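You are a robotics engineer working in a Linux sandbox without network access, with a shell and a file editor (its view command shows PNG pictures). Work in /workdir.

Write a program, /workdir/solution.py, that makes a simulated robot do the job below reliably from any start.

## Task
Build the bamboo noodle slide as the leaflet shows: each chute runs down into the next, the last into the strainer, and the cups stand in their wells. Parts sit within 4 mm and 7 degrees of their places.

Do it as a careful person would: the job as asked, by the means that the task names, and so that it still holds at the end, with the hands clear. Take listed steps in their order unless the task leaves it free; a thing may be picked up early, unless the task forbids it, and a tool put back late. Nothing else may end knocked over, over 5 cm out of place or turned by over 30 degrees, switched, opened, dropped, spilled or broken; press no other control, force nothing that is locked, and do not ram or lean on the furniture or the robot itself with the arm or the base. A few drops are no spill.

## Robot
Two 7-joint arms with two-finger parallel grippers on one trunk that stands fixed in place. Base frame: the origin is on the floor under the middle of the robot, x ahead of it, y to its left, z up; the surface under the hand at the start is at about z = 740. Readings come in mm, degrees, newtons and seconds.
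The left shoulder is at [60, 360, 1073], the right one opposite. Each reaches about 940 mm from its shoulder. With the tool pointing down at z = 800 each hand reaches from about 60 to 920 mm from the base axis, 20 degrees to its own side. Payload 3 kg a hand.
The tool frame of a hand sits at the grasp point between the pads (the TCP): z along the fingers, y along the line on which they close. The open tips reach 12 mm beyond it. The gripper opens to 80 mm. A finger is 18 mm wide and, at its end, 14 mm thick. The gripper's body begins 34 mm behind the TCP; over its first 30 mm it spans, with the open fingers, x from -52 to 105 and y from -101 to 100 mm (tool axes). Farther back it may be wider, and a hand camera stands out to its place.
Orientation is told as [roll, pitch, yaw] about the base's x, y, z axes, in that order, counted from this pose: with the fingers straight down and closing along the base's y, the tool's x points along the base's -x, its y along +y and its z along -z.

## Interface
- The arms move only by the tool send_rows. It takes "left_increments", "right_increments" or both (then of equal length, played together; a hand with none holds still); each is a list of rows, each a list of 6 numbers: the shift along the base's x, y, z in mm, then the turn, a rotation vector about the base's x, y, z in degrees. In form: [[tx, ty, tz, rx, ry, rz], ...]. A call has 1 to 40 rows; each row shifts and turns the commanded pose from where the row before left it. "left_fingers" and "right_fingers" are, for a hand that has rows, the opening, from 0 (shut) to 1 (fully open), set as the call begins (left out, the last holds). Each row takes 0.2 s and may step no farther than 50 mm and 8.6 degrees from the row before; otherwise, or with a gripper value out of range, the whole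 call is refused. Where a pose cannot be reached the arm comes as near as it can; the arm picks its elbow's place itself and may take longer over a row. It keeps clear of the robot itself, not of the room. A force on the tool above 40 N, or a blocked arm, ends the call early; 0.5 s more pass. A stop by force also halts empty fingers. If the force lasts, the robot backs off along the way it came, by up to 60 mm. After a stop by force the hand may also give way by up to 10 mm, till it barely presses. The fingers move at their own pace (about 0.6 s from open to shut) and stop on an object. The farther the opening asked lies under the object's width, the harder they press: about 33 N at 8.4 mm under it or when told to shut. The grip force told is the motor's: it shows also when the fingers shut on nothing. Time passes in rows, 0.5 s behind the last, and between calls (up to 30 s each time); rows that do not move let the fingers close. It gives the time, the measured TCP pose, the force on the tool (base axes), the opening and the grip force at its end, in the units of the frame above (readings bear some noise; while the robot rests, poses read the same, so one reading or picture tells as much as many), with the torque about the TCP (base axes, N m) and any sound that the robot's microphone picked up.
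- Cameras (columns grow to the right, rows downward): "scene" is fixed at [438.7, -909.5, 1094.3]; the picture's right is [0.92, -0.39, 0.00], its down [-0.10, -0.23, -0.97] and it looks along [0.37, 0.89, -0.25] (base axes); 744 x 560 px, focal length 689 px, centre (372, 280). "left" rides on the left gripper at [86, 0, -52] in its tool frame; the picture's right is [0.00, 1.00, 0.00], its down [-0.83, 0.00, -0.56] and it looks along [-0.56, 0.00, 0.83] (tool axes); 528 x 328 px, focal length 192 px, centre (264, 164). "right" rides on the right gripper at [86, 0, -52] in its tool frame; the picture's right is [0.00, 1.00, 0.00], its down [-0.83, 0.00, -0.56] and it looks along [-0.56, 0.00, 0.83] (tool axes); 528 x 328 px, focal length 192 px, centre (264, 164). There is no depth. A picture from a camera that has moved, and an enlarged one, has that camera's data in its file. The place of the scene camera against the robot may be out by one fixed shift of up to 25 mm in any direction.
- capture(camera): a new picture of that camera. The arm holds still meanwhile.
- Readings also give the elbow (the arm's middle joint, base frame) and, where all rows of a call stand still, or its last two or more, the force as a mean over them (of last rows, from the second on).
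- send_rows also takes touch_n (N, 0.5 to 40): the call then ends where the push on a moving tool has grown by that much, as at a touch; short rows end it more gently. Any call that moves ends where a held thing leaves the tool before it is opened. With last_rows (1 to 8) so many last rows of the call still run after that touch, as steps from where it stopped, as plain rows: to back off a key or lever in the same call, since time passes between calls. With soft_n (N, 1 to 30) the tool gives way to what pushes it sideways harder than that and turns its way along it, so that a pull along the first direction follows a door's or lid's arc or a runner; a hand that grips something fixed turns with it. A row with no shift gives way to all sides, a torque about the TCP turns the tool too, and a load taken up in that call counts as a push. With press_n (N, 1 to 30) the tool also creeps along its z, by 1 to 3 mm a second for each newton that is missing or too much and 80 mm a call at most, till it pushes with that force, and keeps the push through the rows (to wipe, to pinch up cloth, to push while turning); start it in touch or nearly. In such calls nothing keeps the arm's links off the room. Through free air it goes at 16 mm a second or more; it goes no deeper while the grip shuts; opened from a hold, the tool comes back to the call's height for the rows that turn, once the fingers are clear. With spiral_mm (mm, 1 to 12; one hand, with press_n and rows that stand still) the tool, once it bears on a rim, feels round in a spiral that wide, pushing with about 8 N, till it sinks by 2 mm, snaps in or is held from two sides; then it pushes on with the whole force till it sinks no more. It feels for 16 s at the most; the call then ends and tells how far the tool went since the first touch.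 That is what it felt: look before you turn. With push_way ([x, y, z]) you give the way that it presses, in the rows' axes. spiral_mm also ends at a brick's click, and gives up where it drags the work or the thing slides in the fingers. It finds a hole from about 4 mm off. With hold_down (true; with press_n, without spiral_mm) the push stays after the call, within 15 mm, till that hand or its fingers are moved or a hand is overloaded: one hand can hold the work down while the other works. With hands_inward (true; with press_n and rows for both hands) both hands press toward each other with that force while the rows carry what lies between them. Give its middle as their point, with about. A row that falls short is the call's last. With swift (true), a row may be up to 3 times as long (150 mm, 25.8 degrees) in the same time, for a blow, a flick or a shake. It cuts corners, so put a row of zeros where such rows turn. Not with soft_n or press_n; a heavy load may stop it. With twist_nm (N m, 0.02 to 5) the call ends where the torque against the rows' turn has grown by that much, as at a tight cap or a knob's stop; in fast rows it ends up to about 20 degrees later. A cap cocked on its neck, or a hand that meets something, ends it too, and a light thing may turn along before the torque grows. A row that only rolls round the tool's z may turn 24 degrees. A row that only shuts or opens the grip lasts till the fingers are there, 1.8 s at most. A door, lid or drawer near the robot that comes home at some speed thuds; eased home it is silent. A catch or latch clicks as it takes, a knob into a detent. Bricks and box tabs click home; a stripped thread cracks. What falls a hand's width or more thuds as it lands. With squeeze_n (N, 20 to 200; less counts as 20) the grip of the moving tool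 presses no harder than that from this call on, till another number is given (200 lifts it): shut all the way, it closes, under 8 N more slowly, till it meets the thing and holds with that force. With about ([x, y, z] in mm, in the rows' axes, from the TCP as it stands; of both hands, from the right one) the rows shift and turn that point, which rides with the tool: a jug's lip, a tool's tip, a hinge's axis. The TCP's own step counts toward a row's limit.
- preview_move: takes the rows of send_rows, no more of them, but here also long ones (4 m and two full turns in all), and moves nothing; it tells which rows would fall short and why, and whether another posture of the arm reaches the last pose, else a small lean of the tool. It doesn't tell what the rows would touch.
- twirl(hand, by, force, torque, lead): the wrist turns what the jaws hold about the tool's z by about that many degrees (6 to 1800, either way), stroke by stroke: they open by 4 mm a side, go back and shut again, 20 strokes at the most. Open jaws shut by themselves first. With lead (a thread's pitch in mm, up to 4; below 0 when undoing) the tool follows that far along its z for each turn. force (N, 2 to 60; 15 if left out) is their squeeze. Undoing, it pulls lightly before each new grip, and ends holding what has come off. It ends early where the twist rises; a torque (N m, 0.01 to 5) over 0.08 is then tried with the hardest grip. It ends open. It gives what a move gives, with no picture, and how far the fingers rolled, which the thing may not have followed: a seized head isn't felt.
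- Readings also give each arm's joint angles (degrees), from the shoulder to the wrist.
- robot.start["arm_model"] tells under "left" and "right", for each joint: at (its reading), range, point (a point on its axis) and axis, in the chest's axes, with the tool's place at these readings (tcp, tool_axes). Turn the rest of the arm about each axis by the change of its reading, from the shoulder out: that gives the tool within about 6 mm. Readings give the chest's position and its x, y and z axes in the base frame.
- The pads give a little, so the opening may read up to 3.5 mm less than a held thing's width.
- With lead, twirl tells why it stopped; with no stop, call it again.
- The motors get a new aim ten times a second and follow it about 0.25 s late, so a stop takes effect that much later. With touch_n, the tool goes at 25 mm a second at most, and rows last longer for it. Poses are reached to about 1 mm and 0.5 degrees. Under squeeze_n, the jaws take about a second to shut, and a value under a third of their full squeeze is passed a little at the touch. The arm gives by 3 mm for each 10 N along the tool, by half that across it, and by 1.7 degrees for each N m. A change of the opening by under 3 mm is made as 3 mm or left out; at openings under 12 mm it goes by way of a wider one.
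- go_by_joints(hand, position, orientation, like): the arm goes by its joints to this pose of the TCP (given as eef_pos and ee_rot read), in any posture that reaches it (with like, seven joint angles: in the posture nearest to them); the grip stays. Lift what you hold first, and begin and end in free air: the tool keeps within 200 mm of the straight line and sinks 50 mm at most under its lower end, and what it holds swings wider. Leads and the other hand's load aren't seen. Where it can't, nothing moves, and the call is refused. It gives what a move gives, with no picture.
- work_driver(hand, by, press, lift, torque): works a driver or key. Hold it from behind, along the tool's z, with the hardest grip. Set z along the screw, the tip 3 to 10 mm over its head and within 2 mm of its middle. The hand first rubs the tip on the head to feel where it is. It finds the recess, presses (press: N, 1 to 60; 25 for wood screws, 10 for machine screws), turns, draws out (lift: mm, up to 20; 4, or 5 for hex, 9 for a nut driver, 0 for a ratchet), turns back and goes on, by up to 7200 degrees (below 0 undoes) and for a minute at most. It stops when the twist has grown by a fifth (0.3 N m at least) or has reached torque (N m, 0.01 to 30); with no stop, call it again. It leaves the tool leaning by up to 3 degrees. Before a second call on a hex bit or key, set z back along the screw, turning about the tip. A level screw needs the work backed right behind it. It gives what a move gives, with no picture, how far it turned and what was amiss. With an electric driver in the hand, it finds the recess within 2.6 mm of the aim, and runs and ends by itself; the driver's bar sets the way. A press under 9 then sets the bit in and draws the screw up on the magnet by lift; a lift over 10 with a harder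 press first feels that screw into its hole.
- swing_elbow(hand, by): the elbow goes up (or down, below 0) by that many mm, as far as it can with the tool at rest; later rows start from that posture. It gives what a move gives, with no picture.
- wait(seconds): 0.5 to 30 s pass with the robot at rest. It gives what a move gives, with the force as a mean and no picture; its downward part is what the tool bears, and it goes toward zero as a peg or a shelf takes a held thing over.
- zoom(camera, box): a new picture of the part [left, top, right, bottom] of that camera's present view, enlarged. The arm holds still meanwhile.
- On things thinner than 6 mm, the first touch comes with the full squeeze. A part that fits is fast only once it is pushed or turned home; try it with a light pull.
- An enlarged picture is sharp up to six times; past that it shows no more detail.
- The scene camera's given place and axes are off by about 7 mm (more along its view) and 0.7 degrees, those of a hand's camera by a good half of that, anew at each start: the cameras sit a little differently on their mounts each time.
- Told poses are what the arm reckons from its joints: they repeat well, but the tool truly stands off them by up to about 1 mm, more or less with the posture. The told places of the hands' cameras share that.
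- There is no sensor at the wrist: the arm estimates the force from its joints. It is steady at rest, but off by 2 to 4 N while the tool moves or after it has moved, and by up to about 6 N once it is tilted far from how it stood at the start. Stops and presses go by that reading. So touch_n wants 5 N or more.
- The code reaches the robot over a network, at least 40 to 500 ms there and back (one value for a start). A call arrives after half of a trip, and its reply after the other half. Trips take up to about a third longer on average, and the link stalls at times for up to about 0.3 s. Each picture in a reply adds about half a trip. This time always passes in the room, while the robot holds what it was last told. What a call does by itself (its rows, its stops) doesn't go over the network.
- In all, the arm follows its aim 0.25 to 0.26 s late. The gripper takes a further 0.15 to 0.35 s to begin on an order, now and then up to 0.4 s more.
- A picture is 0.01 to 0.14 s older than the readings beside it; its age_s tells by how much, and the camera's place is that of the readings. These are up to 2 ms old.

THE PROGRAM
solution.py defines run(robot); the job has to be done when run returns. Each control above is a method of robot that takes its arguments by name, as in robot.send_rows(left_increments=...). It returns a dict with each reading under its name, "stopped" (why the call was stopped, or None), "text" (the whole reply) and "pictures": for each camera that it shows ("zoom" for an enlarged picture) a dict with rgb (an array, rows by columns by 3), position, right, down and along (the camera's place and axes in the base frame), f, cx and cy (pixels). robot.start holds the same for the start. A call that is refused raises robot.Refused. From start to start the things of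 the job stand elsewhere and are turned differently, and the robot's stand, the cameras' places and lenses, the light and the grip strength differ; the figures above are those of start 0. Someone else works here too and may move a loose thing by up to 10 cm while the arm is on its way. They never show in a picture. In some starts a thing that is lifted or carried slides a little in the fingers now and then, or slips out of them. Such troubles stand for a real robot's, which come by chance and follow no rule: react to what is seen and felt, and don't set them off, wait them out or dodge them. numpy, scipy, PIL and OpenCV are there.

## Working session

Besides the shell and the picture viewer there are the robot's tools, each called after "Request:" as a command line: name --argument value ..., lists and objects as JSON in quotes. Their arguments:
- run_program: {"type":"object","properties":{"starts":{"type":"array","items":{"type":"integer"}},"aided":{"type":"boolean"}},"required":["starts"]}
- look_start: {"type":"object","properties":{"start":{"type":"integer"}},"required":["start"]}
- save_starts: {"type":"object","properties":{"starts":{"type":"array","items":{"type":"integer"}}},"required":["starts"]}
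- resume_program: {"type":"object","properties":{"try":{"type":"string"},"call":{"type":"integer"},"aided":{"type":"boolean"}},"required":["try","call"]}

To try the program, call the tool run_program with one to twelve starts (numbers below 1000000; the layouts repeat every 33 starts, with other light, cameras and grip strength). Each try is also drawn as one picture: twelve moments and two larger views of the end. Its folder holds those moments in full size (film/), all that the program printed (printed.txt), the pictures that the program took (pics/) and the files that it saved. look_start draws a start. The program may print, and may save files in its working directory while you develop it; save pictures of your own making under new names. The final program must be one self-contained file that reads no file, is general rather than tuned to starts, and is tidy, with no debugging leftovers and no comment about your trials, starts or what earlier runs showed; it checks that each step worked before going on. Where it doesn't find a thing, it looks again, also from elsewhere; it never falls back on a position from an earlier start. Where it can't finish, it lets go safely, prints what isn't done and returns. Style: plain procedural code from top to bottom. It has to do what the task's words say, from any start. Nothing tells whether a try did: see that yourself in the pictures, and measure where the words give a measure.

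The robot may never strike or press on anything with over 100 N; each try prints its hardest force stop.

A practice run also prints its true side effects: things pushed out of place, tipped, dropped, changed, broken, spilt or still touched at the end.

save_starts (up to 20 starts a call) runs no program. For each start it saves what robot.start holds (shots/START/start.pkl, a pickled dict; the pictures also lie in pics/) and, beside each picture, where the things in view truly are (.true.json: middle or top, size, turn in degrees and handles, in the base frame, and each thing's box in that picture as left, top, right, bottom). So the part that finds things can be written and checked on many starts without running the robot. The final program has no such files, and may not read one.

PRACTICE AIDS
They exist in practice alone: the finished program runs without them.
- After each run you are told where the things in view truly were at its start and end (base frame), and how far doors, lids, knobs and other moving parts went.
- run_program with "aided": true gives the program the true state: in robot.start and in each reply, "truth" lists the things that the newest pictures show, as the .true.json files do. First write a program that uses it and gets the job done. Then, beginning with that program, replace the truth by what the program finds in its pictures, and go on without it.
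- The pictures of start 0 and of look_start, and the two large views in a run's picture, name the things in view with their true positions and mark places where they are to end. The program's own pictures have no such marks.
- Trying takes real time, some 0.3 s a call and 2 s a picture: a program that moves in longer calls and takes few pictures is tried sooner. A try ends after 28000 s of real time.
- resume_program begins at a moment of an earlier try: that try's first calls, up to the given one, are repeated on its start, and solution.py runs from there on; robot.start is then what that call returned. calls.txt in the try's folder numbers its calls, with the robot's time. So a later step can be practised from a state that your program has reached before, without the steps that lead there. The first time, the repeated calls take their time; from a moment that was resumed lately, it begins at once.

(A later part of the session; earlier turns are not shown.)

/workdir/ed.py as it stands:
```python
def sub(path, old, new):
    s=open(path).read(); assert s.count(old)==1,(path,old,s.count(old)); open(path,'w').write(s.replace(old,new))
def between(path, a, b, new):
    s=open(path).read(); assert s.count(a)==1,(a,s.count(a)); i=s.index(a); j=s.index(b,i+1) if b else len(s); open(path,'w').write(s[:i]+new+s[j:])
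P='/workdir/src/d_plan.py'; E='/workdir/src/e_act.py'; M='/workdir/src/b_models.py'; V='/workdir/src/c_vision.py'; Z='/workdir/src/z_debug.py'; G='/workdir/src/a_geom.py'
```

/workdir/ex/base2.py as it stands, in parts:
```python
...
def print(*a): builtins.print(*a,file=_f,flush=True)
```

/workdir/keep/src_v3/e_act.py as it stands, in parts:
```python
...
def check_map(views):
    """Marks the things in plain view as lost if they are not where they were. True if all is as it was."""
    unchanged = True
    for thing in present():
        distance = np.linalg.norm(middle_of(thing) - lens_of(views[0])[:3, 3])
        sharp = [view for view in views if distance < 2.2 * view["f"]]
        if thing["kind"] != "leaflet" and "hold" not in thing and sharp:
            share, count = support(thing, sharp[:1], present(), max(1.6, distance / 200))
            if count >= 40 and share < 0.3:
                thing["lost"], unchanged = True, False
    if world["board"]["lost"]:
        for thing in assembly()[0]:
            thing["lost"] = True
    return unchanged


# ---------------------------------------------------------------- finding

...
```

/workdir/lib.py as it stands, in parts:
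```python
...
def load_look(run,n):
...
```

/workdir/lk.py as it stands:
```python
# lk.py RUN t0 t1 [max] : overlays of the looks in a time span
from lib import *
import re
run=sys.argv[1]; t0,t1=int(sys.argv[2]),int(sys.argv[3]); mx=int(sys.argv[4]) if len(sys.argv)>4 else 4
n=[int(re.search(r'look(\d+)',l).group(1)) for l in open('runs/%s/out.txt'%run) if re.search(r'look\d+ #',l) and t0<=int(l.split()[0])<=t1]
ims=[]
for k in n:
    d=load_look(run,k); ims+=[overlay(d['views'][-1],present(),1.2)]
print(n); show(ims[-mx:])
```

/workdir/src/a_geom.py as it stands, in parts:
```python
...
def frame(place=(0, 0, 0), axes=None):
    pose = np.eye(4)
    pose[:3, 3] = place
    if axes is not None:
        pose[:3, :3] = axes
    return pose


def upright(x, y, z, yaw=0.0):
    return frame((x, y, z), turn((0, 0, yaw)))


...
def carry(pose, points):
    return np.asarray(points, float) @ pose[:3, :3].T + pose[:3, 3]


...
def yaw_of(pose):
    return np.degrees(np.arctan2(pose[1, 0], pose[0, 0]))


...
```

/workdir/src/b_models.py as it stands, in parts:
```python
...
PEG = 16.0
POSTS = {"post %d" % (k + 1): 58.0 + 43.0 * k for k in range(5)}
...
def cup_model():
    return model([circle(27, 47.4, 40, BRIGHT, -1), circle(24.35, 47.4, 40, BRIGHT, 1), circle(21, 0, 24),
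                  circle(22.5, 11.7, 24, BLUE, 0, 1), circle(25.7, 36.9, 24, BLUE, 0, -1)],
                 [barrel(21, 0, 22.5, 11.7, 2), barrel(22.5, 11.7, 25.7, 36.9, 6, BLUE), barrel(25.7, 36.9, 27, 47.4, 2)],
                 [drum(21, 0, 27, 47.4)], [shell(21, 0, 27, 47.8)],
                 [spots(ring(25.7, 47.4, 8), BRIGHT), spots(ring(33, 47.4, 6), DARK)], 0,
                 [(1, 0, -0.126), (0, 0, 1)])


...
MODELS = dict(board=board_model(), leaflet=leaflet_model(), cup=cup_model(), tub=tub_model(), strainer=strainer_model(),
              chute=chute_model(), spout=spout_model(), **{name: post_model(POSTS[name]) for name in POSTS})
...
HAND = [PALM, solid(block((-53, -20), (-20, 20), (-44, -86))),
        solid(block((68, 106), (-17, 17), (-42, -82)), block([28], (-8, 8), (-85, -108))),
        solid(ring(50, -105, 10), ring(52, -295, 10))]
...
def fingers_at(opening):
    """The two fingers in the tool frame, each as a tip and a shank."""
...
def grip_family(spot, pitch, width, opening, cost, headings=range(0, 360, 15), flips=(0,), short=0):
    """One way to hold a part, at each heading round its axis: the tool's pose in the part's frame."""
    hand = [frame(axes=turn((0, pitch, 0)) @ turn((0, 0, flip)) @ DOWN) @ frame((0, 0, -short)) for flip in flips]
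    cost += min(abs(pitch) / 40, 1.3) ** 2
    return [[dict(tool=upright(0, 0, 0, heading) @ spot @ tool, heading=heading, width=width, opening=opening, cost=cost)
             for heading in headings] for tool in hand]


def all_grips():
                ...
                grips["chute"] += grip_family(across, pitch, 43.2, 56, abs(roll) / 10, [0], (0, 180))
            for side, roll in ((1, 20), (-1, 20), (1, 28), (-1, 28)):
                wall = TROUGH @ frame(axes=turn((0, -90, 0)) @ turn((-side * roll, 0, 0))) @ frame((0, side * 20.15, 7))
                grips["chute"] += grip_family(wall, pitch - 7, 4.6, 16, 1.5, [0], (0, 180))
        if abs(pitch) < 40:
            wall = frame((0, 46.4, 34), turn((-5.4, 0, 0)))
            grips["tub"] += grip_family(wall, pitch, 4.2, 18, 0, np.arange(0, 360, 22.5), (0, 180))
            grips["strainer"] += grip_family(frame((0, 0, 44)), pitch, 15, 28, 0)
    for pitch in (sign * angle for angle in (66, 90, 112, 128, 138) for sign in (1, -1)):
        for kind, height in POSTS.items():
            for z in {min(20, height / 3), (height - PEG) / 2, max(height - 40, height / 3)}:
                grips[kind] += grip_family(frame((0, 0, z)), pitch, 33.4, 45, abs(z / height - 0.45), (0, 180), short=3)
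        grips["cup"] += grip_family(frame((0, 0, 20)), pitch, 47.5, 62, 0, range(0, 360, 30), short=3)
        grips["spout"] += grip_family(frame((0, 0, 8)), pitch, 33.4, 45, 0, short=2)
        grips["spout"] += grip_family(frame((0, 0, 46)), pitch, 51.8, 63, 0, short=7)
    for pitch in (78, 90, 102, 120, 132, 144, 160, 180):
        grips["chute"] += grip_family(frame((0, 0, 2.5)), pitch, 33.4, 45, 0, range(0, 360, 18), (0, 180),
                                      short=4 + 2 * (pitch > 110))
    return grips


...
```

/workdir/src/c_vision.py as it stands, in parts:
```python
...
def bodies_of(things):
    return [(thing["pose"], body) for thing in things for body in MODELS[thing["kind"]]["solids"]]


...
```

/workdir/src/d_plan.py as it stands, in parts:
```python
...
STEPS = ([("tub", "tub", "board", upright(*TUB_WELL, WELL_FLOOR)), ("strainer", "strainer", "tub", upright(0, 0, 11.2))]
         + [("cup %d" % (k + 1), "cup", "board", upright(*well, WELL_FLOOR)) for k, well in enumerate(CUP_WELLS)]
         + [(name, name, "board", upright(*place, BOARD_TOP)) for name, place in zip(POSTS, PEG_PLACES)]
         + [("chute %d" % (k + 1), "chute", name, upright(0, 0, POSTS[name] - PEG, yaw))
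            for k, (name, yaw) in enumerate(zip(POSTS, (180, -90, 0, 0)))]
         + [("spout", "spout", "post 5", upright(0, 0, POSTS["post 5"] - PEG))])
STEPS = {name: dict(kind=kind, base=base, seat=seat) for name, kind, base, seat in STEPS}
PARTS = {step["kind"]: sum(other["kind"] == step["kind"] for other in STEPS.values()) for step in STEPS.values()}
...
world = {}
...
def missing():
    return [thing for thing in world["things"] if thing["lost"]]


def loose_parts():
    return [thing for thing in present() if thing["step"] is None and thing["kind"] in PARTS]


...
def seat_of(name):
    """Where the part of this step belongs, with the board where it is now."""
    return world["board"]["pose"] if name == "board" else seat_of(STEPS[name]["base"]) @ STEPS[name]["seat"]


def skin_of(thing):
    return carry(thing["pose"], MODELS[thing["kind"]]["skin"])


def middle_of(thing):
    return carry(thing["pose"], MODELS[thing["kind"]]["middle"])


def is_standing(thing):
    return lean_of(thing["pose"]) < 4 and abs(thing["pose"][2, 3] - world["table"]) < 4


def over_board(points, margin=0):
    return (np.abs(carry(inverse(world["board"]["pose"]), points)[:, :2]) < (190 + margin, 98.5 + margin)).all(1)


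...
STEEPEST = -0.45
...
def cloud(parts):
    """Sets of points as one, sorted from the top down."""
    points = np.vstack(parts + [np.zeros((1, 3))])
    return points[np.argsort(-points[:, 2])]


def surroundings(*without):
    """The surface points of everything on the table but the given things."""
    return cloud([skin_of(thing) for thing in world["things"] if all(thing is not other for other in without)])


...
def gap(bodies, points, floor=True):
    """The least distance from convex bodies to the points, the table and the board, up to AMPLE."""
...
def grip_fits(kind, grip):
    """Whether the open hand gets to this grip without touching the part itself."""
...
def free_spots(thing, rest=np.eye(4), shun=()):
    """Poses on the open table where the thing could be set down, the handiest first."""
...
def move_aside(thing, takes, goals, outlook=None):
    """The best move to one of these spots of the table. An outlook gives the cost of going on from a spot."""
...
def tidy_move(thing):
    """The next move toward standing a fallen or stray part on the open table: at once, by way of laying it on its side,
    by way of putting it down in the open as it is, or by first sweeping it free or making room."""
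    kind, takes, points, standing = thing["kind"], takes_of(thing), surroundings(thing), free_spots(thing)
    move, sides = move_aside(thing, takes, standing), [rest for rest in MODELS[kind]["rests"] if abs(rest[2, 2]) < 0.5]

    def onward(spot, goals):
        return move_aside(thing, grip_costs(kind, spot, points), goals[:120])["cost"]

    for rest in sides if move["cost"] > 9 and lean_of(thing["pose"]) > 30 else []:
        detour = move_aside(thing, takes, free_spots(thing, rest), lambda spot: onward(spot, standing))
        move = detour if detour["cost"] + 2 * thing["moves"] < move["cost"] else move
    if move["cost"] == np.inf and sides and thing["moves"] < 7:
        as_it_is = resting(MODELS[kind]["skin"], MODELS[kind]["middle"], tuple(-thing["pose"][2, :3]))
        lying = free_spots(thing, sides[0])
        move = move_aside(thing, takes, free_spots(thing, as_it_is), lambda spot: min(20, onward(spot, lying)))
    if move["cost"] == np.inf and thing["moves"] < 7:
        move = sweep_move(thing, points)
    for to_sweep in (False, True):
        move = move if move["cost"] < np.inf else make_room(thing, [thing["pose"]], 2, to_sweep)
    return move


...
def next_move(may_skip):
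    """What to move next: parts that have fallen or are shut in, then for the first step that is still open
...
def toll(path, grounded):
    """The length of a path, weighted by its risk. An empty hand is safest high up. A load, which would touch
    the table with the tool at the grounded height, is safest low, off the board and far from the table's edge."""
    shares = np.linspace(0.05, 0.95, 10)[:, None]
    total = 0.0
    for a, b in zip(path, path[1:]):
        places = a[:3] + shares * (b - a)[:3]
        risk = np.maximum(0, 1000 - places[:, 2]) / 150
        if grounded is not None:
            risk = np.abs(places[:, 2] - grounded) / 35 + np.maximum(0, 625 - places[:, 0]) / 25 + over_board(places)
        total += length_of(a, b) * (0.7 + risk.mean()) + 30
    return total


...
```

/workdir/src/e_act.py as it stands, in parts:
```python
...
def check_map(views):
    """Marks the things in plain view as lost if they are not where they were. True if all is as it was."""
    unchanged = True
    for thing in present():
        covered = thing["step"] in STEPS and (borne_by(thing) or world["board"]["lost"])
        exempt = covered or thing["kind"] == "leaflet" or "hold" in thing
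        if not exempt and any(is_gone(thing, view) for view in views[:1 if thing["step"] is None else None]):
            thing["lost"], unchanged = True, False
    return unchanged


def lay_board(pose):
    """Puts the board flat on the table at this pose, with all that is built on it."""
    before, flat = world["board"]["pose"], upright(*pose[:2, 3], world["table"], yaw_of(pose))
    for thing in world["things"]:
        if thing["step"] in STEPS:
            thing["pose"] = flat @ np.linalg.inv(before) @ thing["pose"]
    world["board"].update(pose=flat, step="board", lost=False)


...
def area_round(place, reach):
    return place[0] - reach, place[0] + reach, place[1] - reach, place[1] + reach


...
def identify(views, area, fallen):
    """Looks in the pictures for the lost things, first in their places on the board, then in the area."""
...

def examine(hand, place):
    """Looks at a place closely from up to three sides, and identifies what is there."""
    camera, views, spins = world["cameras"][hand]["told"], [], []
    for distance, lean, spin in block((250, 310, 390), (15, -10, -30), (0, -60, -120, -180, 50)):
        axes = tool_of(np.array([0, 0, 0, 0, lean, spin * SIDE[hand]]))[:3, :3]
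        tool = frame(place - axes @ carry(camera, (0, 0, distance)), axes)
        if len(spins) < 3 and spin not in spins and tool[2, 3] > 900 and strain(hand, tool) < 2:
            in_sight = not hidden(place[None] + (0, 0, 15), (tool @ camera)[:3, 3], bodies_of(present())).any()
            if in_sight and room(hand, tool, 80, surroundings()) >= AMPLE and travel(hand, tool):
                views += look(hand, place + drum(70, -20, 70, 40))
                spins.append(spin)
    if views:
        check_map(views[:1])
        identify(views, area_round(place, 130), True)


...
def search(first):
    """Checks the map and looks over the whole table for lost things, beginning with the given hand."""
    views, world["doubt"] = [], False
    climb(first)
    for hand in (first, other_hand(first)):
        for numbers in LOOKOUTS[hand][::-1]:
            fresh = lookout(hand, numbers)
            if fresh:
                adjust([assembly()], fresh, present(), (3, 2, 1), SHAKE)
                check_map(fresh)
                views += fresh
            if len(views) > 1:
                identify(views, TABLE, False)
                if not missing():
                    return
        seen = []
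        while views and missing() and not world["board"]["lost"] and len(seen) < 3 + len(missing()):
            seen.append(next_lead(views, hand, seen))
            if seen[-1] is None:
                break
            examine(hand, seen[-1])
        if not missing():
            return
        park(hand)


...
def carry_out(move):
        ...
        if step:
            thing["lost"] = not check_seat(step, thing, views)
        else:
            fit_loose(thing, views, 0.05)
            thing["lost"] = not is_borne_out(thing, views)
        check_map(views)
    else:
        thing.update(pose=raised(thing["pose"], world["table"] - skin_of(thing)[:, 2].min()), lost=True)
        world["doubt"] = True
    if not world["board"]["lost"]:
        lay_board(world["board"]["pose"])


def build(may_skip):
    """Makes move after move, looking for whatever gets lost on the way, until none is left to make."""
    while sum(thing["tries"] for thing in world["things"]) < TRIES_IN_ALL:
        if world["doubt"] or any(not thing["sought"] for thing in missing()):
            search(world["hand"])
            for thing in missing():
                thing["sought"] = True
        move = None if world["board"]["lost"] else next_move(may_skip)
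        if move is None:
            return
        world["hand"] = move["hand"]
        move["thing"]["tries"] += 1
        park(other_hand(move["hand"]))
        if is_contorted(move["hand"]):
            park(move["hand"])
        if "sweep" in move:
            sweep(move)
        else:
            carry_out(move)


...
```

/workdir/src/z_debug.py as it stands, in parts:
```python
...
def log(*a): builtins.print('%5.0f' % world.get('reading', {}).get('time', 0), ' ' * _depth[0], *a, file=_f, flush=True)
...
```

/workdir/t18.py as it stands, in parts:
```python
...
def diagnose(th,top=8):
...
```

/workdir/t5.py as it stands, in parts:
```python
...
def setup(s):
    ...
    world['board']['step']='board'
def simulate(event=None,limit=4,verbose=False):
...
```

```bash
cd /workdir && python3 - <<'E'
from ed import *
sub(M,"""    for pitch in (sign * angle for angle in (66, 90, 112, 128, 138) for sign in (1, -1)):
""","""    for kind, pitch in ((kind, pitch) for kind in ("post 1", "post 2") for pitch in (-38, 60)):
        grips[kind] += grip_family(frame((0, 0, POSTS[kind] - PEG - 7)), pitch, 33.4, 45, 4, short=7)
    for pitch in (sign * angle for angle in (66, 90, 112, 128, 138) for sign in (1, -1)):
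""")
sub(P,"""        lying = free_spots(thing, sides[0])
        move = move_aside(thing, takes, free_spots(thing, as_it_is), lambda spot: min(20, onward(spot, lying)))
""","""        is_free = gap(bodies_of([thing]), points, False) > 10 and not over_board(skin_of(thing), 5).any()
        lying, worst = free_spots(thing, sides[0]), np.inf if is_free else 20
        move = move_aside(thing, takes, free_spots(thing, as_it_is), lambda spot: min(worst, onward(spot, lying)))
""")
sub(P,"""def over_board(""","""def has_fallen(thing):
    return thing["step"] is None and thing["kind"] in PARTS and not is_standing(thing)


def over_board(""")
sub(E,"""        exempt = covered or thing["kind"] == "leaflet" or "hold" in thing
""","""        exempt = covered or thing["kind"] == "leaflet" or "hold" in thing or has_fallen(thing)
""")
sub(E,"""            for thing in missing():
                thing["sought"] = False
    undone""","""            for thing in world["things"]:
                thing.update(lost=thing["lost"] or has_fallen(thing), sought=False)
    undone""")
sub(E,"""        world["doubt"] = True
    if not world["board"]["lost"]:
        lay_board(world["board"]["pose"])
""","""        world["doubt"] = True
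""")
sub(E,"""        move = None if world["board"]["lost"] else next_move(may_skip)
        if move is None:
            return
""","""        if world["board"]["lost"]:
            return
        lay_board(world["board"]["pose"])
        move = next_move(may_skip)
        if move is None:
            return
""")
E
cat > t19.py <<'E'
# every kind in every rest on the open table: can it be stood up?
from t5 import *
class Done(Exception): pass
cases=[(k,r,p) for k in ('post 1','post 2','post 3','post 5','cup','spout','chute') for r in range(len(MODELS[k]['rests'])) for p in range(3) if not (k=='chute' and r<2)]
for n,(kind,r,p) in enumerate(cases):
    if n%2!=int(sys.argv[1]): continue
    rng=np.random.default_rng(n+int(sys.argv[2])); s=int(rng.integers(20)); setup(s); names=list(STEPS)
    k=[i for i,nm in enumerate(names) if STEPS[nm]['kind']==kind]; k=int(rng.choice(k))
    for name in names[:k]:
        th=[t for t in loose_parts() if t['kind']==STEPS[name]['kind']][0]; th.update(pose=seat_of(name),step=name,moves=1,tries=1)
    th=[t for t in loose_parts() if t['kind']==kind][0]; th.update(moves=1,tries=1); sh=MODELS[kind]
    while 1:
        P=upright(rng.uniform(575,800),rng.uniform(-350,400),740,rng.uniform(0,360))@sh['rests'][r]; sk=carry(P,sh['skin'])
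        if not over_board(sk,15).any() and sk[:,0].min()>540 and gap([(P,b) for b in sh['solids']],surroundings(th),False)>10: break
    th['pose']=P; log=[]; t0=time.time(); tag='L%d %s r%d (%d,%d) y%d'%(s,names[k],r,*middle_of(th)[:2],yaw_of(P))
    def ev(out):
        log[:]=out
        if th['step'] or is_standing(th): raise Done
    try: _,out=simulate(ev)
    except Done: out=log
    print(tag,'%ds'%(time.time()-t0),'; '.join(out),flush=True)
E
(timeout 570 ./py t19.py 0 0 > /tmp/a.txt 2>&1 & timeout 570 ./py t19.py 1 0 > /tmp/b.txt 2>&1; wait); cat /tmp/a.txt /tmp/b.txt | sort -k2
```

```text
L18 chute 1 r2 (789,357) y116 30s [chute~>640,245] l 10.7 w4 l52
L17 chute 1 r3 (729,379) y-12 1s [chute~>640,70] l 7.7 w4 l34
L2 chute 1 r3 (751,300) y116 67s [chute~>638,220~] l 14.4 w33 l78; [chute~>620,175] l 10.4 w4 l34
L1 chute 1 r4 (615,301) y179 80s [chute~>636,228~] l 13.5 w33 l119; [chute~>640,245] l 11.2 w4 l34
L2 chute 2 r4 (678,351) y160 88s [chute~>623,261~] l 13.7 w33 l119; [chute~>620,35] l 11.2 w4 l34
L17 chute 2 r4 (702,331) y-88 113s [chute~>640,4~] l 7.2 w33 l159; [chute~>641,325~] l 14.9 w33 l144; [chute~>620,0] l 11.2 w4 l34
L0 chute 3 r2 (784,242) y4 1s [chute~>640,245] l 7.0 w4 l34
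L13 chute 4 r2 (774,224) y12 2s [chute~>640,245] l 7.2 w4 l34
L10 chute 4 r3 (727,-320) y17 1s [chute~>600,0] r 7.6 w4 l34
L12 cup 1 r0 (600,322) y-51 4s [cup~>583,158~] l 4.0 w47 l89; [cup~>600,175] l 1.8 w51 l34
L10 cup 2 r1 (616,171) y-124 6s FAIL ['cup 3', 'post 1', 'post 2', 'post 3', 'post 4', 'post 5', 'chute 1', 'chute 2', 'chute 3', 'chute 4', 'spout']; worst 3s
L17 cup 3 r0 (592,359) y-139 1s [cup~>620,-35] r 5.5 w51 l34
L3 cup 3 r0 (626,137) y-10 6s [cup~>616,-16~] l 4.2 w47 l89; [cup~>600,0] r 2.0 w51 l34
L14 cup 3 r1 (611,68) y-47 2s FAIL ['cup 3', 'post 1', 'post 2', 'post 3', 'post 4', 'post 5', 'chute 1', 'chute 2', 'chute 3', 'chute 4', 'spout']; worst 3s
L18 cup 3 r1 (680,375) y95 1s FAIL ['cup 3', 'post 1', 'post 2', 'post 3', 'post 4', 'post 5', 'chute 1', 'chute 2', 'chute 3', 'chute 4', 'spout']; worst 2s
L17 post 1 r0 (582,197) y63 34s [post 1~>640,175] l 9.2 w33 l59
L9 post 1 r0 (605,-47) y73 32s [spout>640,245] l 0.4 w51 l0; [post 1~>620,-84~] l 18.7 w33 l112; [post 1~>620,315] l 8.9 w33 l59
L16 post 1 r0 (642,260) y33 27s [post 1~>620,20~] l 20.6 w33 l65; [post 1~>600,175] l 8.8 w33 l59
L13 post 2 r0 (587,-62) y147 2s [post 2~>600,70] r 6.7 w33 l43
L14 post 2 r0 (614,303) y-164 2s [post 2~>640,35] r 7.5 w33 l43
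L16 post 2 r0 (628,250) y-150 2s [post 2~>620,70] r 7.8 w33 l43
L14 post 3 r0 (618,260) y152 15s [post 3~>712,210~] l 11.5 w33 l89; [post 3~>640,0] r 6.5 w33 l43
L18 post 3 r0 (642,305) y1 15s [post 3~>600,103~] l 12.1 w33 l89; [post 3~>600,-35] l 6.7 w33 l43
L8 post 3 r0 (649,159) y44 15s [post 3~>600,-37~] l 12.6 w33 l89; [post 3~>640,-35] l 7.3 w33 l43
L15 post 5 r0 (621,271) y53 1s [post 5~>620,-35] l 6.3 w33 l43
L8 post 5 r0 (639,102) y-80 9s [post 5~>600,255~] l 11.1 w33 l89; [post 5~>640,-35] l 5.7 w33 l43
L2 post 5 r0 (698,385) y73 1s [post 5~>620,-35] l 7.1 w33 l51
L17 spout r0 (645,202) y-55 9s [spout~>621,-70~] l 5.7 w51 l89; [spout~>620,-35] r 4.0 w51 l43
L17 spout r0 (678,-258) y166 2s [spout~>620,-35] r 4.2 w51 l43
L11 spout r0 (781,-314) y10 18s [spout~>624,60~] r 5.6 w51 l89; [spout~>600,-35] l 3.6 w51 l43
L15 spout r1 (619,-283) y-103 2s [spout~>620,-35] l 4.5 w51 l43
L6 spout r1 (716,385) y174 2s [spout~>620,-35] l 3.8 w51 l43
L0 spout r1 (722,290) y94 8s [spout~>638,209~] l 5.7 w51 l89; [spout~>600,0] l 4.0 w51 l43
L7 spout r2 (594,206) y115 41s [spout~>624,200~] l 7.8 w33 l138; [spout~>600,-35] l 3.8 w51 l43
L17 spout r2 (627,-299) y76 32s [spout~>575,-184~] r 6.5 w33 l138; [spout~>620,0] r 3.1 w51 l43
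L10 spout r2 (752,-259) y-98 44s [chute~!>620,-35] l 1.6 w4 l30; [chute~!>620,140] r 1.5 w4 l19; [chute~!>640,315] l 3.3 w4 l31; [chute~!>600,-210] l 1.3 w43 l16; SWEEP [spout~>754,-279~] r 4.2 w67 l180; [spout~>638,-455~] r 12.0 w33 l138; [spout~>640,-350] r 2.9 w51 l43
```

```bash
cd /workdir && cat > /tmp/p1.py <<'E'
from t5 import *
setup(0)
pts=cloud([])
kind='cup'
M=MODELS[kind]
lie=upright(650,-400,740,0)@M['rests'][0]; st=upright(650,-400,740,0)@M['rests'][1]
R=[]
for pitch in list(range(-160,-110,2))+list(range(110,160,2)):
    for short in (0,3,7):
      for z in (7,10,14,20):
        for fam in grip_family(frame((0,0,z)),pitch,42+z*.25,58,0,(0,180),(0,),short=short):
          for g in fam:
            ts=[p@g['tool'] for p in (lie,st)]
            if max(t[2,2] for t in ts)<STEEPEST and grip_fits(kind,g):
              c=[gap([(t,b) for b in fingers_at(58)+HAND],pts) for t in ts]
              R.append((round(min(c),1),pitch,short,z,g['heading'],np.round(c,1),[round(np.degrees(np.arccos(-t[2,2]))) for t in ts]))
for r in sorted(R,key=lambda r:-r[0])[:34]: print('  ',r)
E
./py /tmp/p1.py
```

```text
   (np.float64(6.3), 138, 7, 7, 180, array([7.3, 6.3]), [55, 42])
   (np.float64(5.2), 140, 7, 10, 180, array([5.2, 7.2]), [57, 40])
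   (np.float64(4.8), 140, 7, 7, 180, array([ 4.8, 10.2]), [57, 40])
   (np.float64(3.3), 138, 3, 7, 180, array([5. , 3.3]), [55, 42])
   (np.float64(3.3), 138, 7, 10, 180, array([7.7, 3.3]), [55, 42])
   (np.float64(3.2), 140, 7, 14, 180, array([5.7, 3.2]), [57, 40])
   (np.float64(3.2), 142, 7, 14, 180, array([3.2, 7.2]), [59, 38])
   (np.float64(3.0), 140, 3, 10, 180, array([3. , 4.1]), [57, 40])
   (np.float64(2.7), 142, 7, 10, 180, array([ 2.7, 11.2]), [59, 38])
   (np.float64(2.6), 140, 3, 7, 180, array([2.6, 7.1]), [57, 40])
   (np.float64(2.4), 136, 7, 7, 180, array([9.8, 2.4]), [53, 44])
   (np.float64(2.3), -118, 7, 20, 0, array([2.3, 4.9]), [35, 62])
   (np.float64(2.3), 142, 7, 7, 180, array([ 2.3, 14.2]), [59, 38])
   (np.float64(1.6), -118, 7, 14, 0, array([ 1.6, 10.9]), [35, 62])
   (np.float64(1.5), 144, 7, 20, 180, array([1.5, 5.1]), [61, 36])
   (np.float64(1.4), 140, 0, 10, 180, array([1.4, 1.8]), [57, 40])
   (np.float64(1.2), 142, 7, 20, 180, array([3.9, 1.2]), [59, 38])
   (np.float64(1.1), -118, 7, 10, 0, array([ 1.1, 14.9]), [35, 62])
   (np.float64(1.1), 138, 0, 7, 180, array([3.3, 1.1]), [55, 42])
   (np.float64(1.1), 142, 3, 14, 180, array([1.1, 4. ]), [59, 38])
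   (np.float64(1.0), 140, 0, 7, 180, array([1. , 4.8]), [57, 40])
   (np.float64(0.7), -118, 7, 7, 0, array([ 0.7, 17.9]), [35, 62])
   (np.float64(0.7), 144, 7, 14, 180, array([ 0.7, 11.1]), [61, 36])
   (np.float64(0.6), 142, 3, 10, 180, array([0.6, 8. ]), [59, 38])
   (np.float64(0.3), 138, 3, 10, 180, array([5.4, 0.3]), [55, 42])
   (np.float64(0.3), 142, 3, 7, 180, array([ 0.3, 11. ]), [59, 38])
   (np.float64(0.2), 144, 7, 10, 180, array([ 0.2, 15.1]), [61, 36])
   (np.float64(0.1), 140, 3, 14, 180, array([3.5, 0.1]), [57, 40])
   (np.float64(-0.1), 144, 7, 7, 180, array([-0.1, 18.1]), [61, 36])
   (np.float64(-0.4), 142, 0, 14, 180, array([-0.4,  1.6]), [59, 38])
   (np.float64(-0.4), 144, 3, 20, 180, array([-0.4,  1.9]), [61, 36])
   (np.float64(-0.5), 136, 3, 7, 180, array([ 7.4, -0.5]), [53, 44])
   (np.float64(-0.6), 136, 7, 10, 180, array([10.2, -0.6]), [53, 44])
   (np.float64(-0.7), 138, 7, 14, 180, array([ 8.2, -0.7]), [55, 42])
```

```bash
cd /workdir && python3 - <<'E'
from ed import *
sub(M,"[(1, 0, -0.126), (0, 0, 1)])","[(1, 0, -0.126), (1, 0, 0), (0, 0, 1)])")
sub(M,"""    for pitch in (78, 90, 102, 120, 132, 144, 160, 180):
""","""    for pitch in (146, -120, 180):
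        grips["cup"] += grip_family(frame((0, 0, 12)), pitch, 47, 60, 0, range(0, 360, 30), short=5)
    for pitch in (78, 90, 102, 120, 132, 144, 160, 180):
""")
E
sed -i "s/cases=\[(k,r,p) for k in (.*) for r in/cases=[(k,r,p) for k in sys.argv[3].split(',') for r in/; s/for p in range(3) if not (k=='chute' and r<2)/for p in range(int(sys.argv[4])) if not (k=='chute' and r<2 or k=='cup' and r==1)/" t19.py
(timeout 570 ./py t19.py 0 100 'cup,post 1' 10 > /tmp/a.txt 2>&1 & timeout 570 ./py t19.py 1 100 'cup,post 1' 10 > /tmp/b.txt 2>&1; wait); cat /tmp/a.txt /tmp/b.txt | sort -k2
```

```text
L11 cup 1 r0 (690,387) y65 2s [cup~>600,140] l 1.6 w51 l34
L8 cup 1 r0 (702,394) y87 2s [cup~>640,140] l 1.8 w51 l34
L3 cup 1 r2 (586,266) y167 33s [cup~>600,268~] l 4.5 w47 l119; [cup~>620,140] l 2.8 w51 l34
L9 cup 1 r2 (592,291) y6 14s [cup~>600,268~] l 4.5 w47 l119; [cup~>620,245] l 2.7 w51 l34
L4 cup 1 r2 (603,226) y58 19s [cup~>640,303~] l 5.2 w47 l119; [cup~>640,245] l 2.9 w51 l34
L5 cup 1 r2 (678,399) y-1 36s [cup~>640,221~] l 5.8 w47 l146; [cup~>640,140] l 3.2 w51 l34
L2 cup 2 r0 (599,185) y-8 20s [cup~>616,53~] r 3.7 w47 l89; [cup~>620,70] r 1.9 w51 l34
L11 cup 2 r0 (621,220) y-72 1s [cup~>600,105] l 4.7 w51 l34
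L5 cup 2 r0 (624,192) y135 23s [cup~>636,53~] l 3.5 w47 l89; [cup~>640,70] r 1.8 w51 l34
L10 cup 3 r0 (576,173) y153 1s [cup~>620,-35] r 2.1 w51 l34
L0 cup 3 r0 (602,399) y67 1s [cup~>600,35] l 1.5 w51 l34
L6 cup 3 r0 (655,238) y-147 1s [cup~>620,-35] r 3.9 w49 l51
L14 cup 3 r0 (659,215) y-95 1s [cup~>620,-35] r 4.0 w49 l51
L15 cup 3 r0 (686,398) y-7 30s [cup~>616,-16~] l 4.5 w47 l89; [cup~>620,-35] r 2.0 w51 l34
L8 cup 3 r2 (578,69) y171 67s [cup~>600,81~] r 5.4 w47 l119; [cup~>640,0] l 3.4 w51 l33
L7 cup 3 r2 (591,251) y64 61s [cup~>640,338~] l 6.7 w47 l146; [cup~>620,0] l 4.4 w51 l34
L3 cup 3 r2 (606,-24) y73 39s [cup~>600,186~] r 5.8 w47 l119; [cup~>600,0] l 3.4 w51 l34
L12 cup 3 r2 (608,-214) y-15 53s [cup~>600,221~] l 6.5 w47 l146; [cup~>600,35] l 2.9 w51 l34
L2 cup 3 r2 (610,103) y-50 81s [cup~>616,226~] l 6.9 w47 l119; [cup~>620,0] l 4.5 w51 l34
L11 cup 3 r2 (628,307) y-155 44s [cup~>600,256~] l 6.8 w47 l146; [cup~>620,0] l 3.9 w51 l34
L14 post 1 r0 (592,89) y-28 65s [post 1~>649,0~] r 15.5 w33 l89; [post 1~>620,140] l 10.0 w33 l59
L9 post 1 r0 (597,235) y-76 25s [post 1~>640,245] r 11.2 w33 l59
L6 post 1 r0 (600,193) y170 31s [post 1~>620,0] r 11.0 w33 l37
L17 post 1 r0 (614,-66) y75 59s [post 1~>640,-55~] r 20.7 w33 l65; [post 1~>640,0] r 10.3 w33 l37
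L0 post 1 r0 (614,259) y-27 29s [post 1~>600,175] l 9.2 w33 l59
L11 post 1 r0 (627,323) y-38 74s [post 1~>620,265~] l 14.5 w33 l89; [post 1~>640,315] l 9.1 w33 l59
L17 post 1 r0 (632,186) y-177 33s [post 1~>640,0] r 11.4 w33 l37
L5 post 1 r0 (642,268) y-150 28s [post 1~>600,70] l 10.2 w33 l59
L6 post 1 r0 (658,384) y-127 35s [post 2>640,-35] l 0.0 w33 l0; [post 1~>620,175] l 9.4 w33 l59
L10 post 1 r0 (671,252) y113 32s [post 1~>620,175] l 9.4 w33 l59
```

```bash
cd /workdir && awk '$1>=780 && $1<=875' runs/016_start45/out.txt | cut -c1-260 | grep -v identified | head -40; ./py lk.py 016_start45 840 875 4
```

```text
  780    felt False off at point [ 0.4 -0.   4.5] track [-1.1 -1.4  0.   0.1 -0.2 -0.3]
  784   look081 #339 left [ 749.2 -133.6  865.    -0.3   52.  -214.5] [192, 911] o 44.6 q [  66.  -92.    5. -107.]
  784   check_seat post 2 True [-0.3  0.9  0.6  0.7  0.1 -0.3] (0.83, 174)
  784  cpu next_move 44
  784  carry_out <left post 3 w33 lean51 hd30 step=post 3 cost5.6 at (891.0,222.6,740.5|y13.9 l0.1) goal (830.5,-78.6,761.9|y-91.1 l0.0)>
  828     travel True left [862.9 195.8 990.   -0.1 -52.1  43.9] err [-1.7 -2.2 -0.3  0.2  0.2 -0.1] [33.4, 48.0, -22.7, 73.0, -43.7, 45.1, 92.4]
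  828     look082 #343 left [861.2 193.6 989.7   0.3 -52.1  43.7] [192, 659] o 44.6 q [ 73. -44.  45.  92.]
  828     fit_loose <post 3 (891.0,222.7,740.7|y14.1 l0.1)>
  830     travel True left [863.  195.7 884.8  -0.1 -52.1  44.2] err [-1.7 -2.4 -0.5  0.2  0.2 -0.3] [33.4, 57.9, -24.0, 71.1, -45.1, 39.9, 99.8]
  830     look083 #346 left [861.3 193.3 884.3   0.3 -52.1  43.7] [192, 268] o 44.6 q [ 71. -45.  40. 100.]
  830     fit_loose <post 3 (890.9,222.9,740.7|y14.0 l0.2)>
  832       #348 no touch None [888.8, 220.4, 857.5] F [1.3, 0.6, 0.2] o 44.6
  834    felt True off at point [ 0.3 -0.   0.3] track [-1.3 -1.7 -0.2  0.1  0.2 -0.2]
  835    closed 32.9 37.7 [1.3, 0.9, 0.2]
  841     NOTE let go of post 3 at [884.  48.  58.] row 10 of 27
  842    travel False left [829.  -75.9 902.4  -0.  -52.  -61.1] err [ 46.9 103.2  12.3   0.2  -0.   43.1] [15.2, 61.8, 5.2, 64.0, -49.1, 3.5, 45.1]
  842   put FAILED
  842  search left
  855   look084 #358 left [ 748.2  201.7 1070.2   -0.1   29.9 -180.2] [192] o 79.7 q [ 103.  -67.   49. -128.]
  860   look085 #360 left [ 718.7  291.7 1079.7   -3.9  -14.2  -75.4] [192] o 79.7 q [ 91. -22.  71. -56.]
  860    suspects [ 545 1100 -560  630] False
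  865   look086 #362 left [ 589.3   91.5 1069.4    0.    -0.4   34.8] [192] o 79.7 q [109. -13.  64.  70.]
  865    suspects [ 545 1100 -560  630] False
  868   look087 #364 left [ 699.3  331.4 1069.2   -0.2    0.    -0.2] [192] o 79.7 q [ 97. -20.  69.  15.]
  868    suspects [ 545 1100 -560  630] False
  868   examine left [949.4  69.2 765.4]
  871    look088 #367 left [828.2  70.4 950.4   0.1 -10.1   0. ] [192, 623] o 79.7 q [ 49. -40.  69.  34.]
  871     suspects [ 819. 1079.  -61.  199.] True 1.09<post 3 (1057.5,62.3,739.3|y-144.0 l80.4)> 1.07<post 3 (1063.8,62.0,735.1|y115.8 l81.2)> 1.06<post 3 (1041.1,62.5,749.9|y-23.6 l78.2)> 1.05<post 3 (1036.3,62.8,753.1|y55.4 l77.5)> 1.04<post 3 (1028.0,62.9,7
  871     fit_loose <post 3 (1055.3,62.2,740.5|y178.7 l79.5)>
  871  cpu next_move 45
  871  carry_out <left post 4 w33 lean23 hd330 step=post 4 cost0.7 at (754.5,403.2,740.0|y-0.2 l0.1) goal (834.1,40.1,761.5|y-1.2 l0.0)>
[84, 85, 86, 87, 88]
```

View /tmp/m.png

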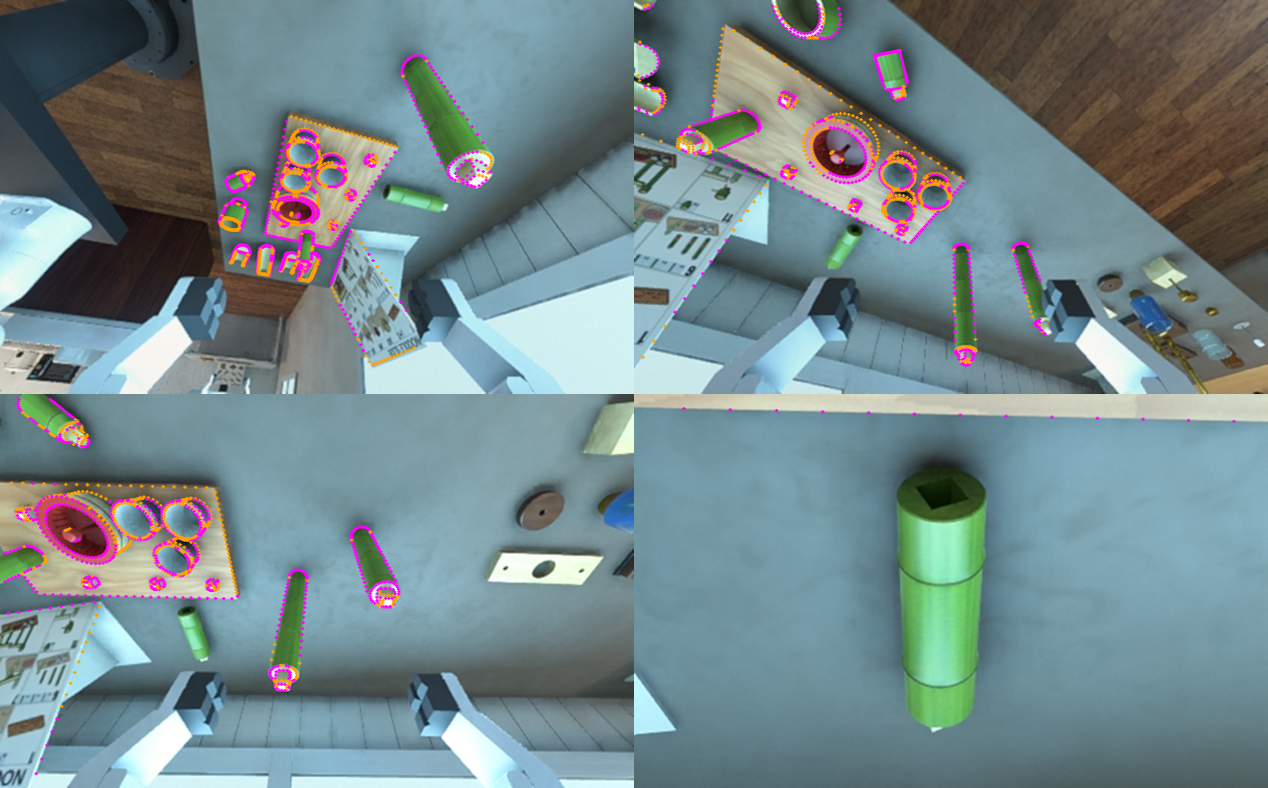

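```bash
cd /workdir && cat > /tmp/v1.py <<'E'
from t18 import *
run='016_start45'
V=[]
for n in (84,85,86,87): V+=load_look(run,n)['views']
for extra in ([],V):
    d=load_look(run,88); t0=time.time()
    for v in extra: v.pop('clues',None)
    identify(d['views']+extra,area_round(np.array([949.4,69.2,765.4]),130),True)
    for t in world['things']:
        if t['kind']=='post 3': print(t['lost'],t['pose'][:3,3],t['pose'][:3,2],middle_of(t),time.time()-t0)
th=[t for t in world['things'] if t['kind']=='post 3'][0]
for t in world['things']:
    if t['kind']=='post 1': t['pose']=seat_of('post 1'); t['step']='post 1'
diagnose(th)
print(simulate())
E
timeout 570 ./py /tmp/v1.py
```

```text
False [931.25  64.79 761.2 ] [ 0.99 -0.02 -0.12] [1002.67   63.48  752.21] 2.1017510890960693
False [906.26  65.1  757.34] [ 1.   -0.02  0.  ] [978.25  63.92 757.36] 9.03968596458435
way [ 0.  0. 32.]
(0, ["FAIL ['post 3', 'post 4', 'post 5', 'chute 1', 'chute 2', 'chute 3', 'chute 4', 'spout']", 'worst 1s'])
```

```bash
cd /workdir && python3 - <<'E'
from ed import *
sub(E,'''def examine(hand, place):
    """Looks at a place closely from up to three sides, and identifies what is there."""''','''def examine(hand, place, distant):
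    """Looks at a place closely from three sides and identifies what is there. Distant views make up for missing sides."""''')
sub(E,"identify(views, area_round(place, 130), True)","identify(views + distant * (len(spins) < 3), area_round(place, 130), True)")
sub(E,"examine(hand, seen[-1])","examine(hand, seen[-1], views)")
sub(P,'''is safest low, off the board and far from the table's edge."""''','''is safest low, off the board, far from the table's edge and well
    within reach."""''')
sub(P,'''            risk = np.abs(places[:, 2] - grounded) / 35 + np.maximum(0, 625 - places[:, 0]) / 25 + over_board(places)
''','''            reach = cdist(places[:, :2], [shoulder[:2] for shoulder in world["shoulders"].values()]).min(1)
            risk = np.abs(places[:, 2] - grounded) / 35 + over_board(places)
            risk += (np.maximum(0, 625 - places[:, 0]) + np.maximum(0, reach - 800)) / 25
''')
E
awk '$1>=265 && $1<=300' runs/016_start47/out.txt | cut -c1-200 | grep -v identified | head; awk '$1>=2325' runs/016_start45/out.txt | cut -c1-220 | grep -v identified | head -40; grep -c . runs/016_start4[16]/out.txt; for s in 33 37 41 46 48; do ./py story.py 016_start$s; done
```

```text
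  273  carry_out <right post 1 w33 lean0 hd0 step=post 1 cost0.4 at (640.1,-0.1,740.6|y1.5 l0.2) goal (733.3,-126.1,762.3|y91.7 l0.0)>
  276     travel True right [639.8  -0.2 990.    0.1  -0.2   1.5] err [ 2.5 -0.2 -1.9  0.1  0.1  0. ] [25.6, 28.2, 7.3, 91.7, -3.8, 60.2, 32.4]
  278     look035 #168 right [642.3  -0.3 988.5   0.2  -0.1   1.6] [192, 1152] o 45.0 q [92. -4. 60. 32.]
  278     fit_loose <post 1 (639.2,1.7,740.8|y1.0 l0.2)>
  280     look036 #171 right [640.9   1.4 814.3   0.1   0.1   1. ] [192, 641] o 45.0 q [94. -6. 43. 34.]
  280     fit_loose <post 1 (639.3,1.8,740.2|y1.3 l0.1)>
  283       #174 no touch None [639.3, 1.8, 770.0] F [0.0, -0.3, -1.4] o 45.0
  285    felt True off at point [ 0.1  0.1 -0.2] track [ 2.4 -0.1 -1.5 -0.   0.2 -0.3]
  287    closed 33.1 42.5 [-0.1, -0.2, -1.3]
  291     NOTE let go of post 1 at [639. -27.  48.] row 3 of 24
 2326    look237 #883 right [583.8 122.5 933.1  -0.1  14.8  -0.3] [192, 477] o 80.0 q [ 70. -10.  77.  47.]
 2329    look238 #886 right [590.1 111.7 933.1   0.   14.6  59.8] [192, 479] o 80.0 q [ 64. -26.  85.  -6.]
 2332    look239 #889 right [603.1 112.  932.9   0.   14.8 120.1] [192, 478] o 80.0 q [ 77. -42.  73. -56.]
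 2332    check_map lost [('<post 2 (635.2,48.8,739.9|y-89.3 l0.2)>', (0.93, 83)), ('<chute (620.1,209.8,740.2|y90.2 l0.1)>', (0.18, 117))]
 2332     suspects [467. 727.  -8. 252.] True 1.48<chute (615.1,210.2,740.6|y60.1 l0.1)> 1.48<chute (615.2,210.1,740.7|y60.1 l0.1)> 1.47<chute (615.0,210.2,740.5|y60.1 l0.2)> 1.47<post 2 (585.8,106.5,757.1|y-35.7 l88.1)>
 2332     cpu suspects 10
 2332     fit_loose <chute (615.2,210.2,740.3|y60.1 l0.1)>
 2332     fit_loose <post 2 (585.6,106.0,758.1|y-124.8 l90.3)>
 2332    cpu identify 11
 2332  cpu next_move 41
 2332  carry_out <right post 2 w33 lean112 hd0 step=None cost18.4 at (585.6,106.0,758.1|y-124.8 l90.3) goal (584.3,-314.3,756.9|y-45.0 l90.0)>
 2367     look240 #893 right [585.9 109.2 990.2  -0.  -22.1  54.9] [192, 681] o 45.0 q [106. -22.  31.  -1.]
 2367     fit_loose <post 2 (585.2,106.3,757.5|y55.1 l89.7)>
 2370     look241 #896 right [585.3 108.7 802.   -0.1 -22.6  55. ] [192, 641] o 45.0 q [104. -34.  12.   8.]
 2370     fit_loose <post 2 (585.3,106.2,757.3|y55.3 l89.5)>
 2370   take FAILED
 2370  cpu next_move 42
 2370  carry_out <right post 2 w33 lean112 hd0 step=None cost20.2 at (585.3,106.2,757.3|y55.3 l89.5) goal (640.0,-435.5,756.9|y90.0 l90.0)>
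 2402     look242 #899 right [585.7 108.3 990.7  -0.1 -22.6  54.9] [192, 677] o 45.0 q [106. -22.  30.  -0.]
 2402     fit_loose <post 2 (585.0,105.7,757.7|y55.2 l89.6)>
 2404     look243 #902 right [584.9 107.7 802.   -0.1 -22.6  55. ] [192, 642] o 45.0 q [104. -34.  12.   8.]
 2404     fit_loose <post 2 (585.1,105.5,758.1|y55.4 l89.9)>
 2404   take FAILED
 2404  Traceback (most recent call last):
  File "solution.py", line 2009, in run
    try: _run(_Robot(robot))
         ~~~~^^^^^^^^^^^^^^^
  File "solution.py", line 1912, in run
    build(may_skip)
    ~~~~~^^^^^^^^^^
  File "solution.py", line 1868, in build
    move = None if world["board"]["lost"] else next_move(may_skip)
                                               ~~~~~~~~~^^^^^^^^^^
  File "solution.py", line 1946, in w
    after(r, *a, **k)
    ~~~~~^^^^^^^^^^^^
  File "solution.py", line 1998, in _after_next
    if world['reading']['time'] > 2400: raise RuntimeError('sim time cap')
                                        ^^^^^^^^^^^^^^^^^^^^^^^^^^^^^^^^^^
RuntimeError: sim time cap
runs/016_start41/out.txt:513
runs/016_start46/out.txt:535
51 l tub; 107 l strainer; 143 l cup 1; 171 l cup 2; 204 l cup 3; 230 l post 1 w33 c2 (783,271,740)>(600,35,740); 272 r post 1 approach! search ex; 313 r post 1; 357 l post 2 w33 c3 (873,291,740)>(600,-35,740) set_down; 411 l post 2 w33 c1 (873,290,740)>(600,-35,740); 462 r post 2; 499 l post 3; 529 l post 4; 560 l post 5; 597 r chute 1; 624 r chute 2; 653 r chute 3; 685 r chute w4 c4 (886,-326,739)>(640,245,740); 734 l chute 4 DROP[641 245 25 ] take! search ex; 781 l chute 4; 818 l spout; 853 inspect;   861  END real 1153 cpu 101
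57 l tub; 114 l strainer; 152 l cup 1; 184 l cup 2; 216 l cup 3; 247 l post 1; 282 l post 2 w33 c0 (842,315,740)>(600,-35,740); 332 r post 2 DROP[598 -34 33 ] take! search ex; 390 r post 2; 439 l post 3; 473 l post 4; 509 l post 5; 548 r chute 1; 578 r chute 2; 609 r chute 3; 646 r chute w4 c5 (837,-318,740)>(640,245,740); 695 l chute 4; 735 l spout; 775 inspect;   781  END real 1027 cpu 81
56 l tub; 114 l strainer; 150 l cup 1; 184 l cup 2 DROP[763 134 87 ] search ex; 240 l cup w51 c0 (747,143,762)>(640,70,740); 277 l cup 2; 312 l cup 3; 343 l post 2 w33 c1 (749,291,740)>(640,70,740); 380 l post 1 w33 c1 (739,233,740)>(640,-35,740); 430 r post 1 DROP[640 -33 32 ] take! search ex; 488 r post 1; 527 r post 2 DROP[664 -23 46 ] search ex; 578 r post 2 w33 c13 (642,-62,755~)>(655,-35,757~); 639 r post 2 w33 c5 (656,-37,757~)>(640,70,740); 672 r post 2; 718 l post 3 w33 c1 (831,248,740)>(640,-35,740); 760 r post 3; 802 l post 4; 836 l post 5; 876 r chute 1; 906 r chute 2; 937 r chute 3; 972 r chute w43 c4 (840,-315,740)>(620,35,740); 1021 l chute 4; 1056 l spout DROP[790 102 218 ] search ex; 1116 l spout w51 c0 (792,91,802)>(640,-35,740); 1153 l spout; 1186 inspect;  1192  END real 1488 cpu 145
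50 l tub DROP[653 205 65 ] search ex; 127 l tub; 159 l strainer; 203 r cup 1; 238 l cup 2; 267 l cup 3; 293 l post 1 w33 c2 (742,219,740)>(600,0,739); 333 r post 1 DROP[637 -6 100 ] search ex; 382 r post 1; 428 l post 2 w33 c2 (767,313,740)>(600,-35,739); 465 r post 2; 502 l post 3; 533 l post 4; 566 l post 5 DROP[871 224 33 ] take! search ex; 615 l post 5; 665 r chute 1 DROP[ 672 -292 49 ] search ex; 712 r chute 1; 749 r chute 2; 777 r chute 3 DROP[ 767 -344 25 ] take! search ex; 825 r chute 3; 859 r chute w43 c4 (868,-326,739)>(640,-280,739); 889 r chute 4; 936 l spout DROP[647 38 119 ] search ex; 989 l spout w51 c6 (562,20,769~)>(625,-45,765~); 1033 l spout w51 c4 (627,-49,766~)>(600,-35,739); 1089 l spout; 1123 inspect;  1131  END real 1430 cpu 145
49 l tub DROP[646 215 59 ] search ex; 127 l tub; 158 l strainer; 191 l cup 1; 222 l cup 2; 250 l cup 3; 277 l post 1 w33 c3 (748,225,740)>(620,-35,740); 320 r post 1; 356 l post 2 w33 c0 (738,295,740)>(620,-35,740); 395 r post 2; 432 l post 3; 464 l post 4; 499 l post 5; 540 r chute 1 DROP[ 755 -340 32 ] take! search ex; 596 r chute 1; 643 r chute 2; 671 r chute 3; 713 r chute 4 approach!; 724 r chute 4 DROP[ 671 -241 179 ] search ex; 775 r chute w4 c7 (680,-469,756~)>(620,0,740); 835 l chute 4; 868 l spout DROP[ 601 -160 32 ] take! search ex; 921 l spout; 963 inspect;   971  END real 1220 cpu 115
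```

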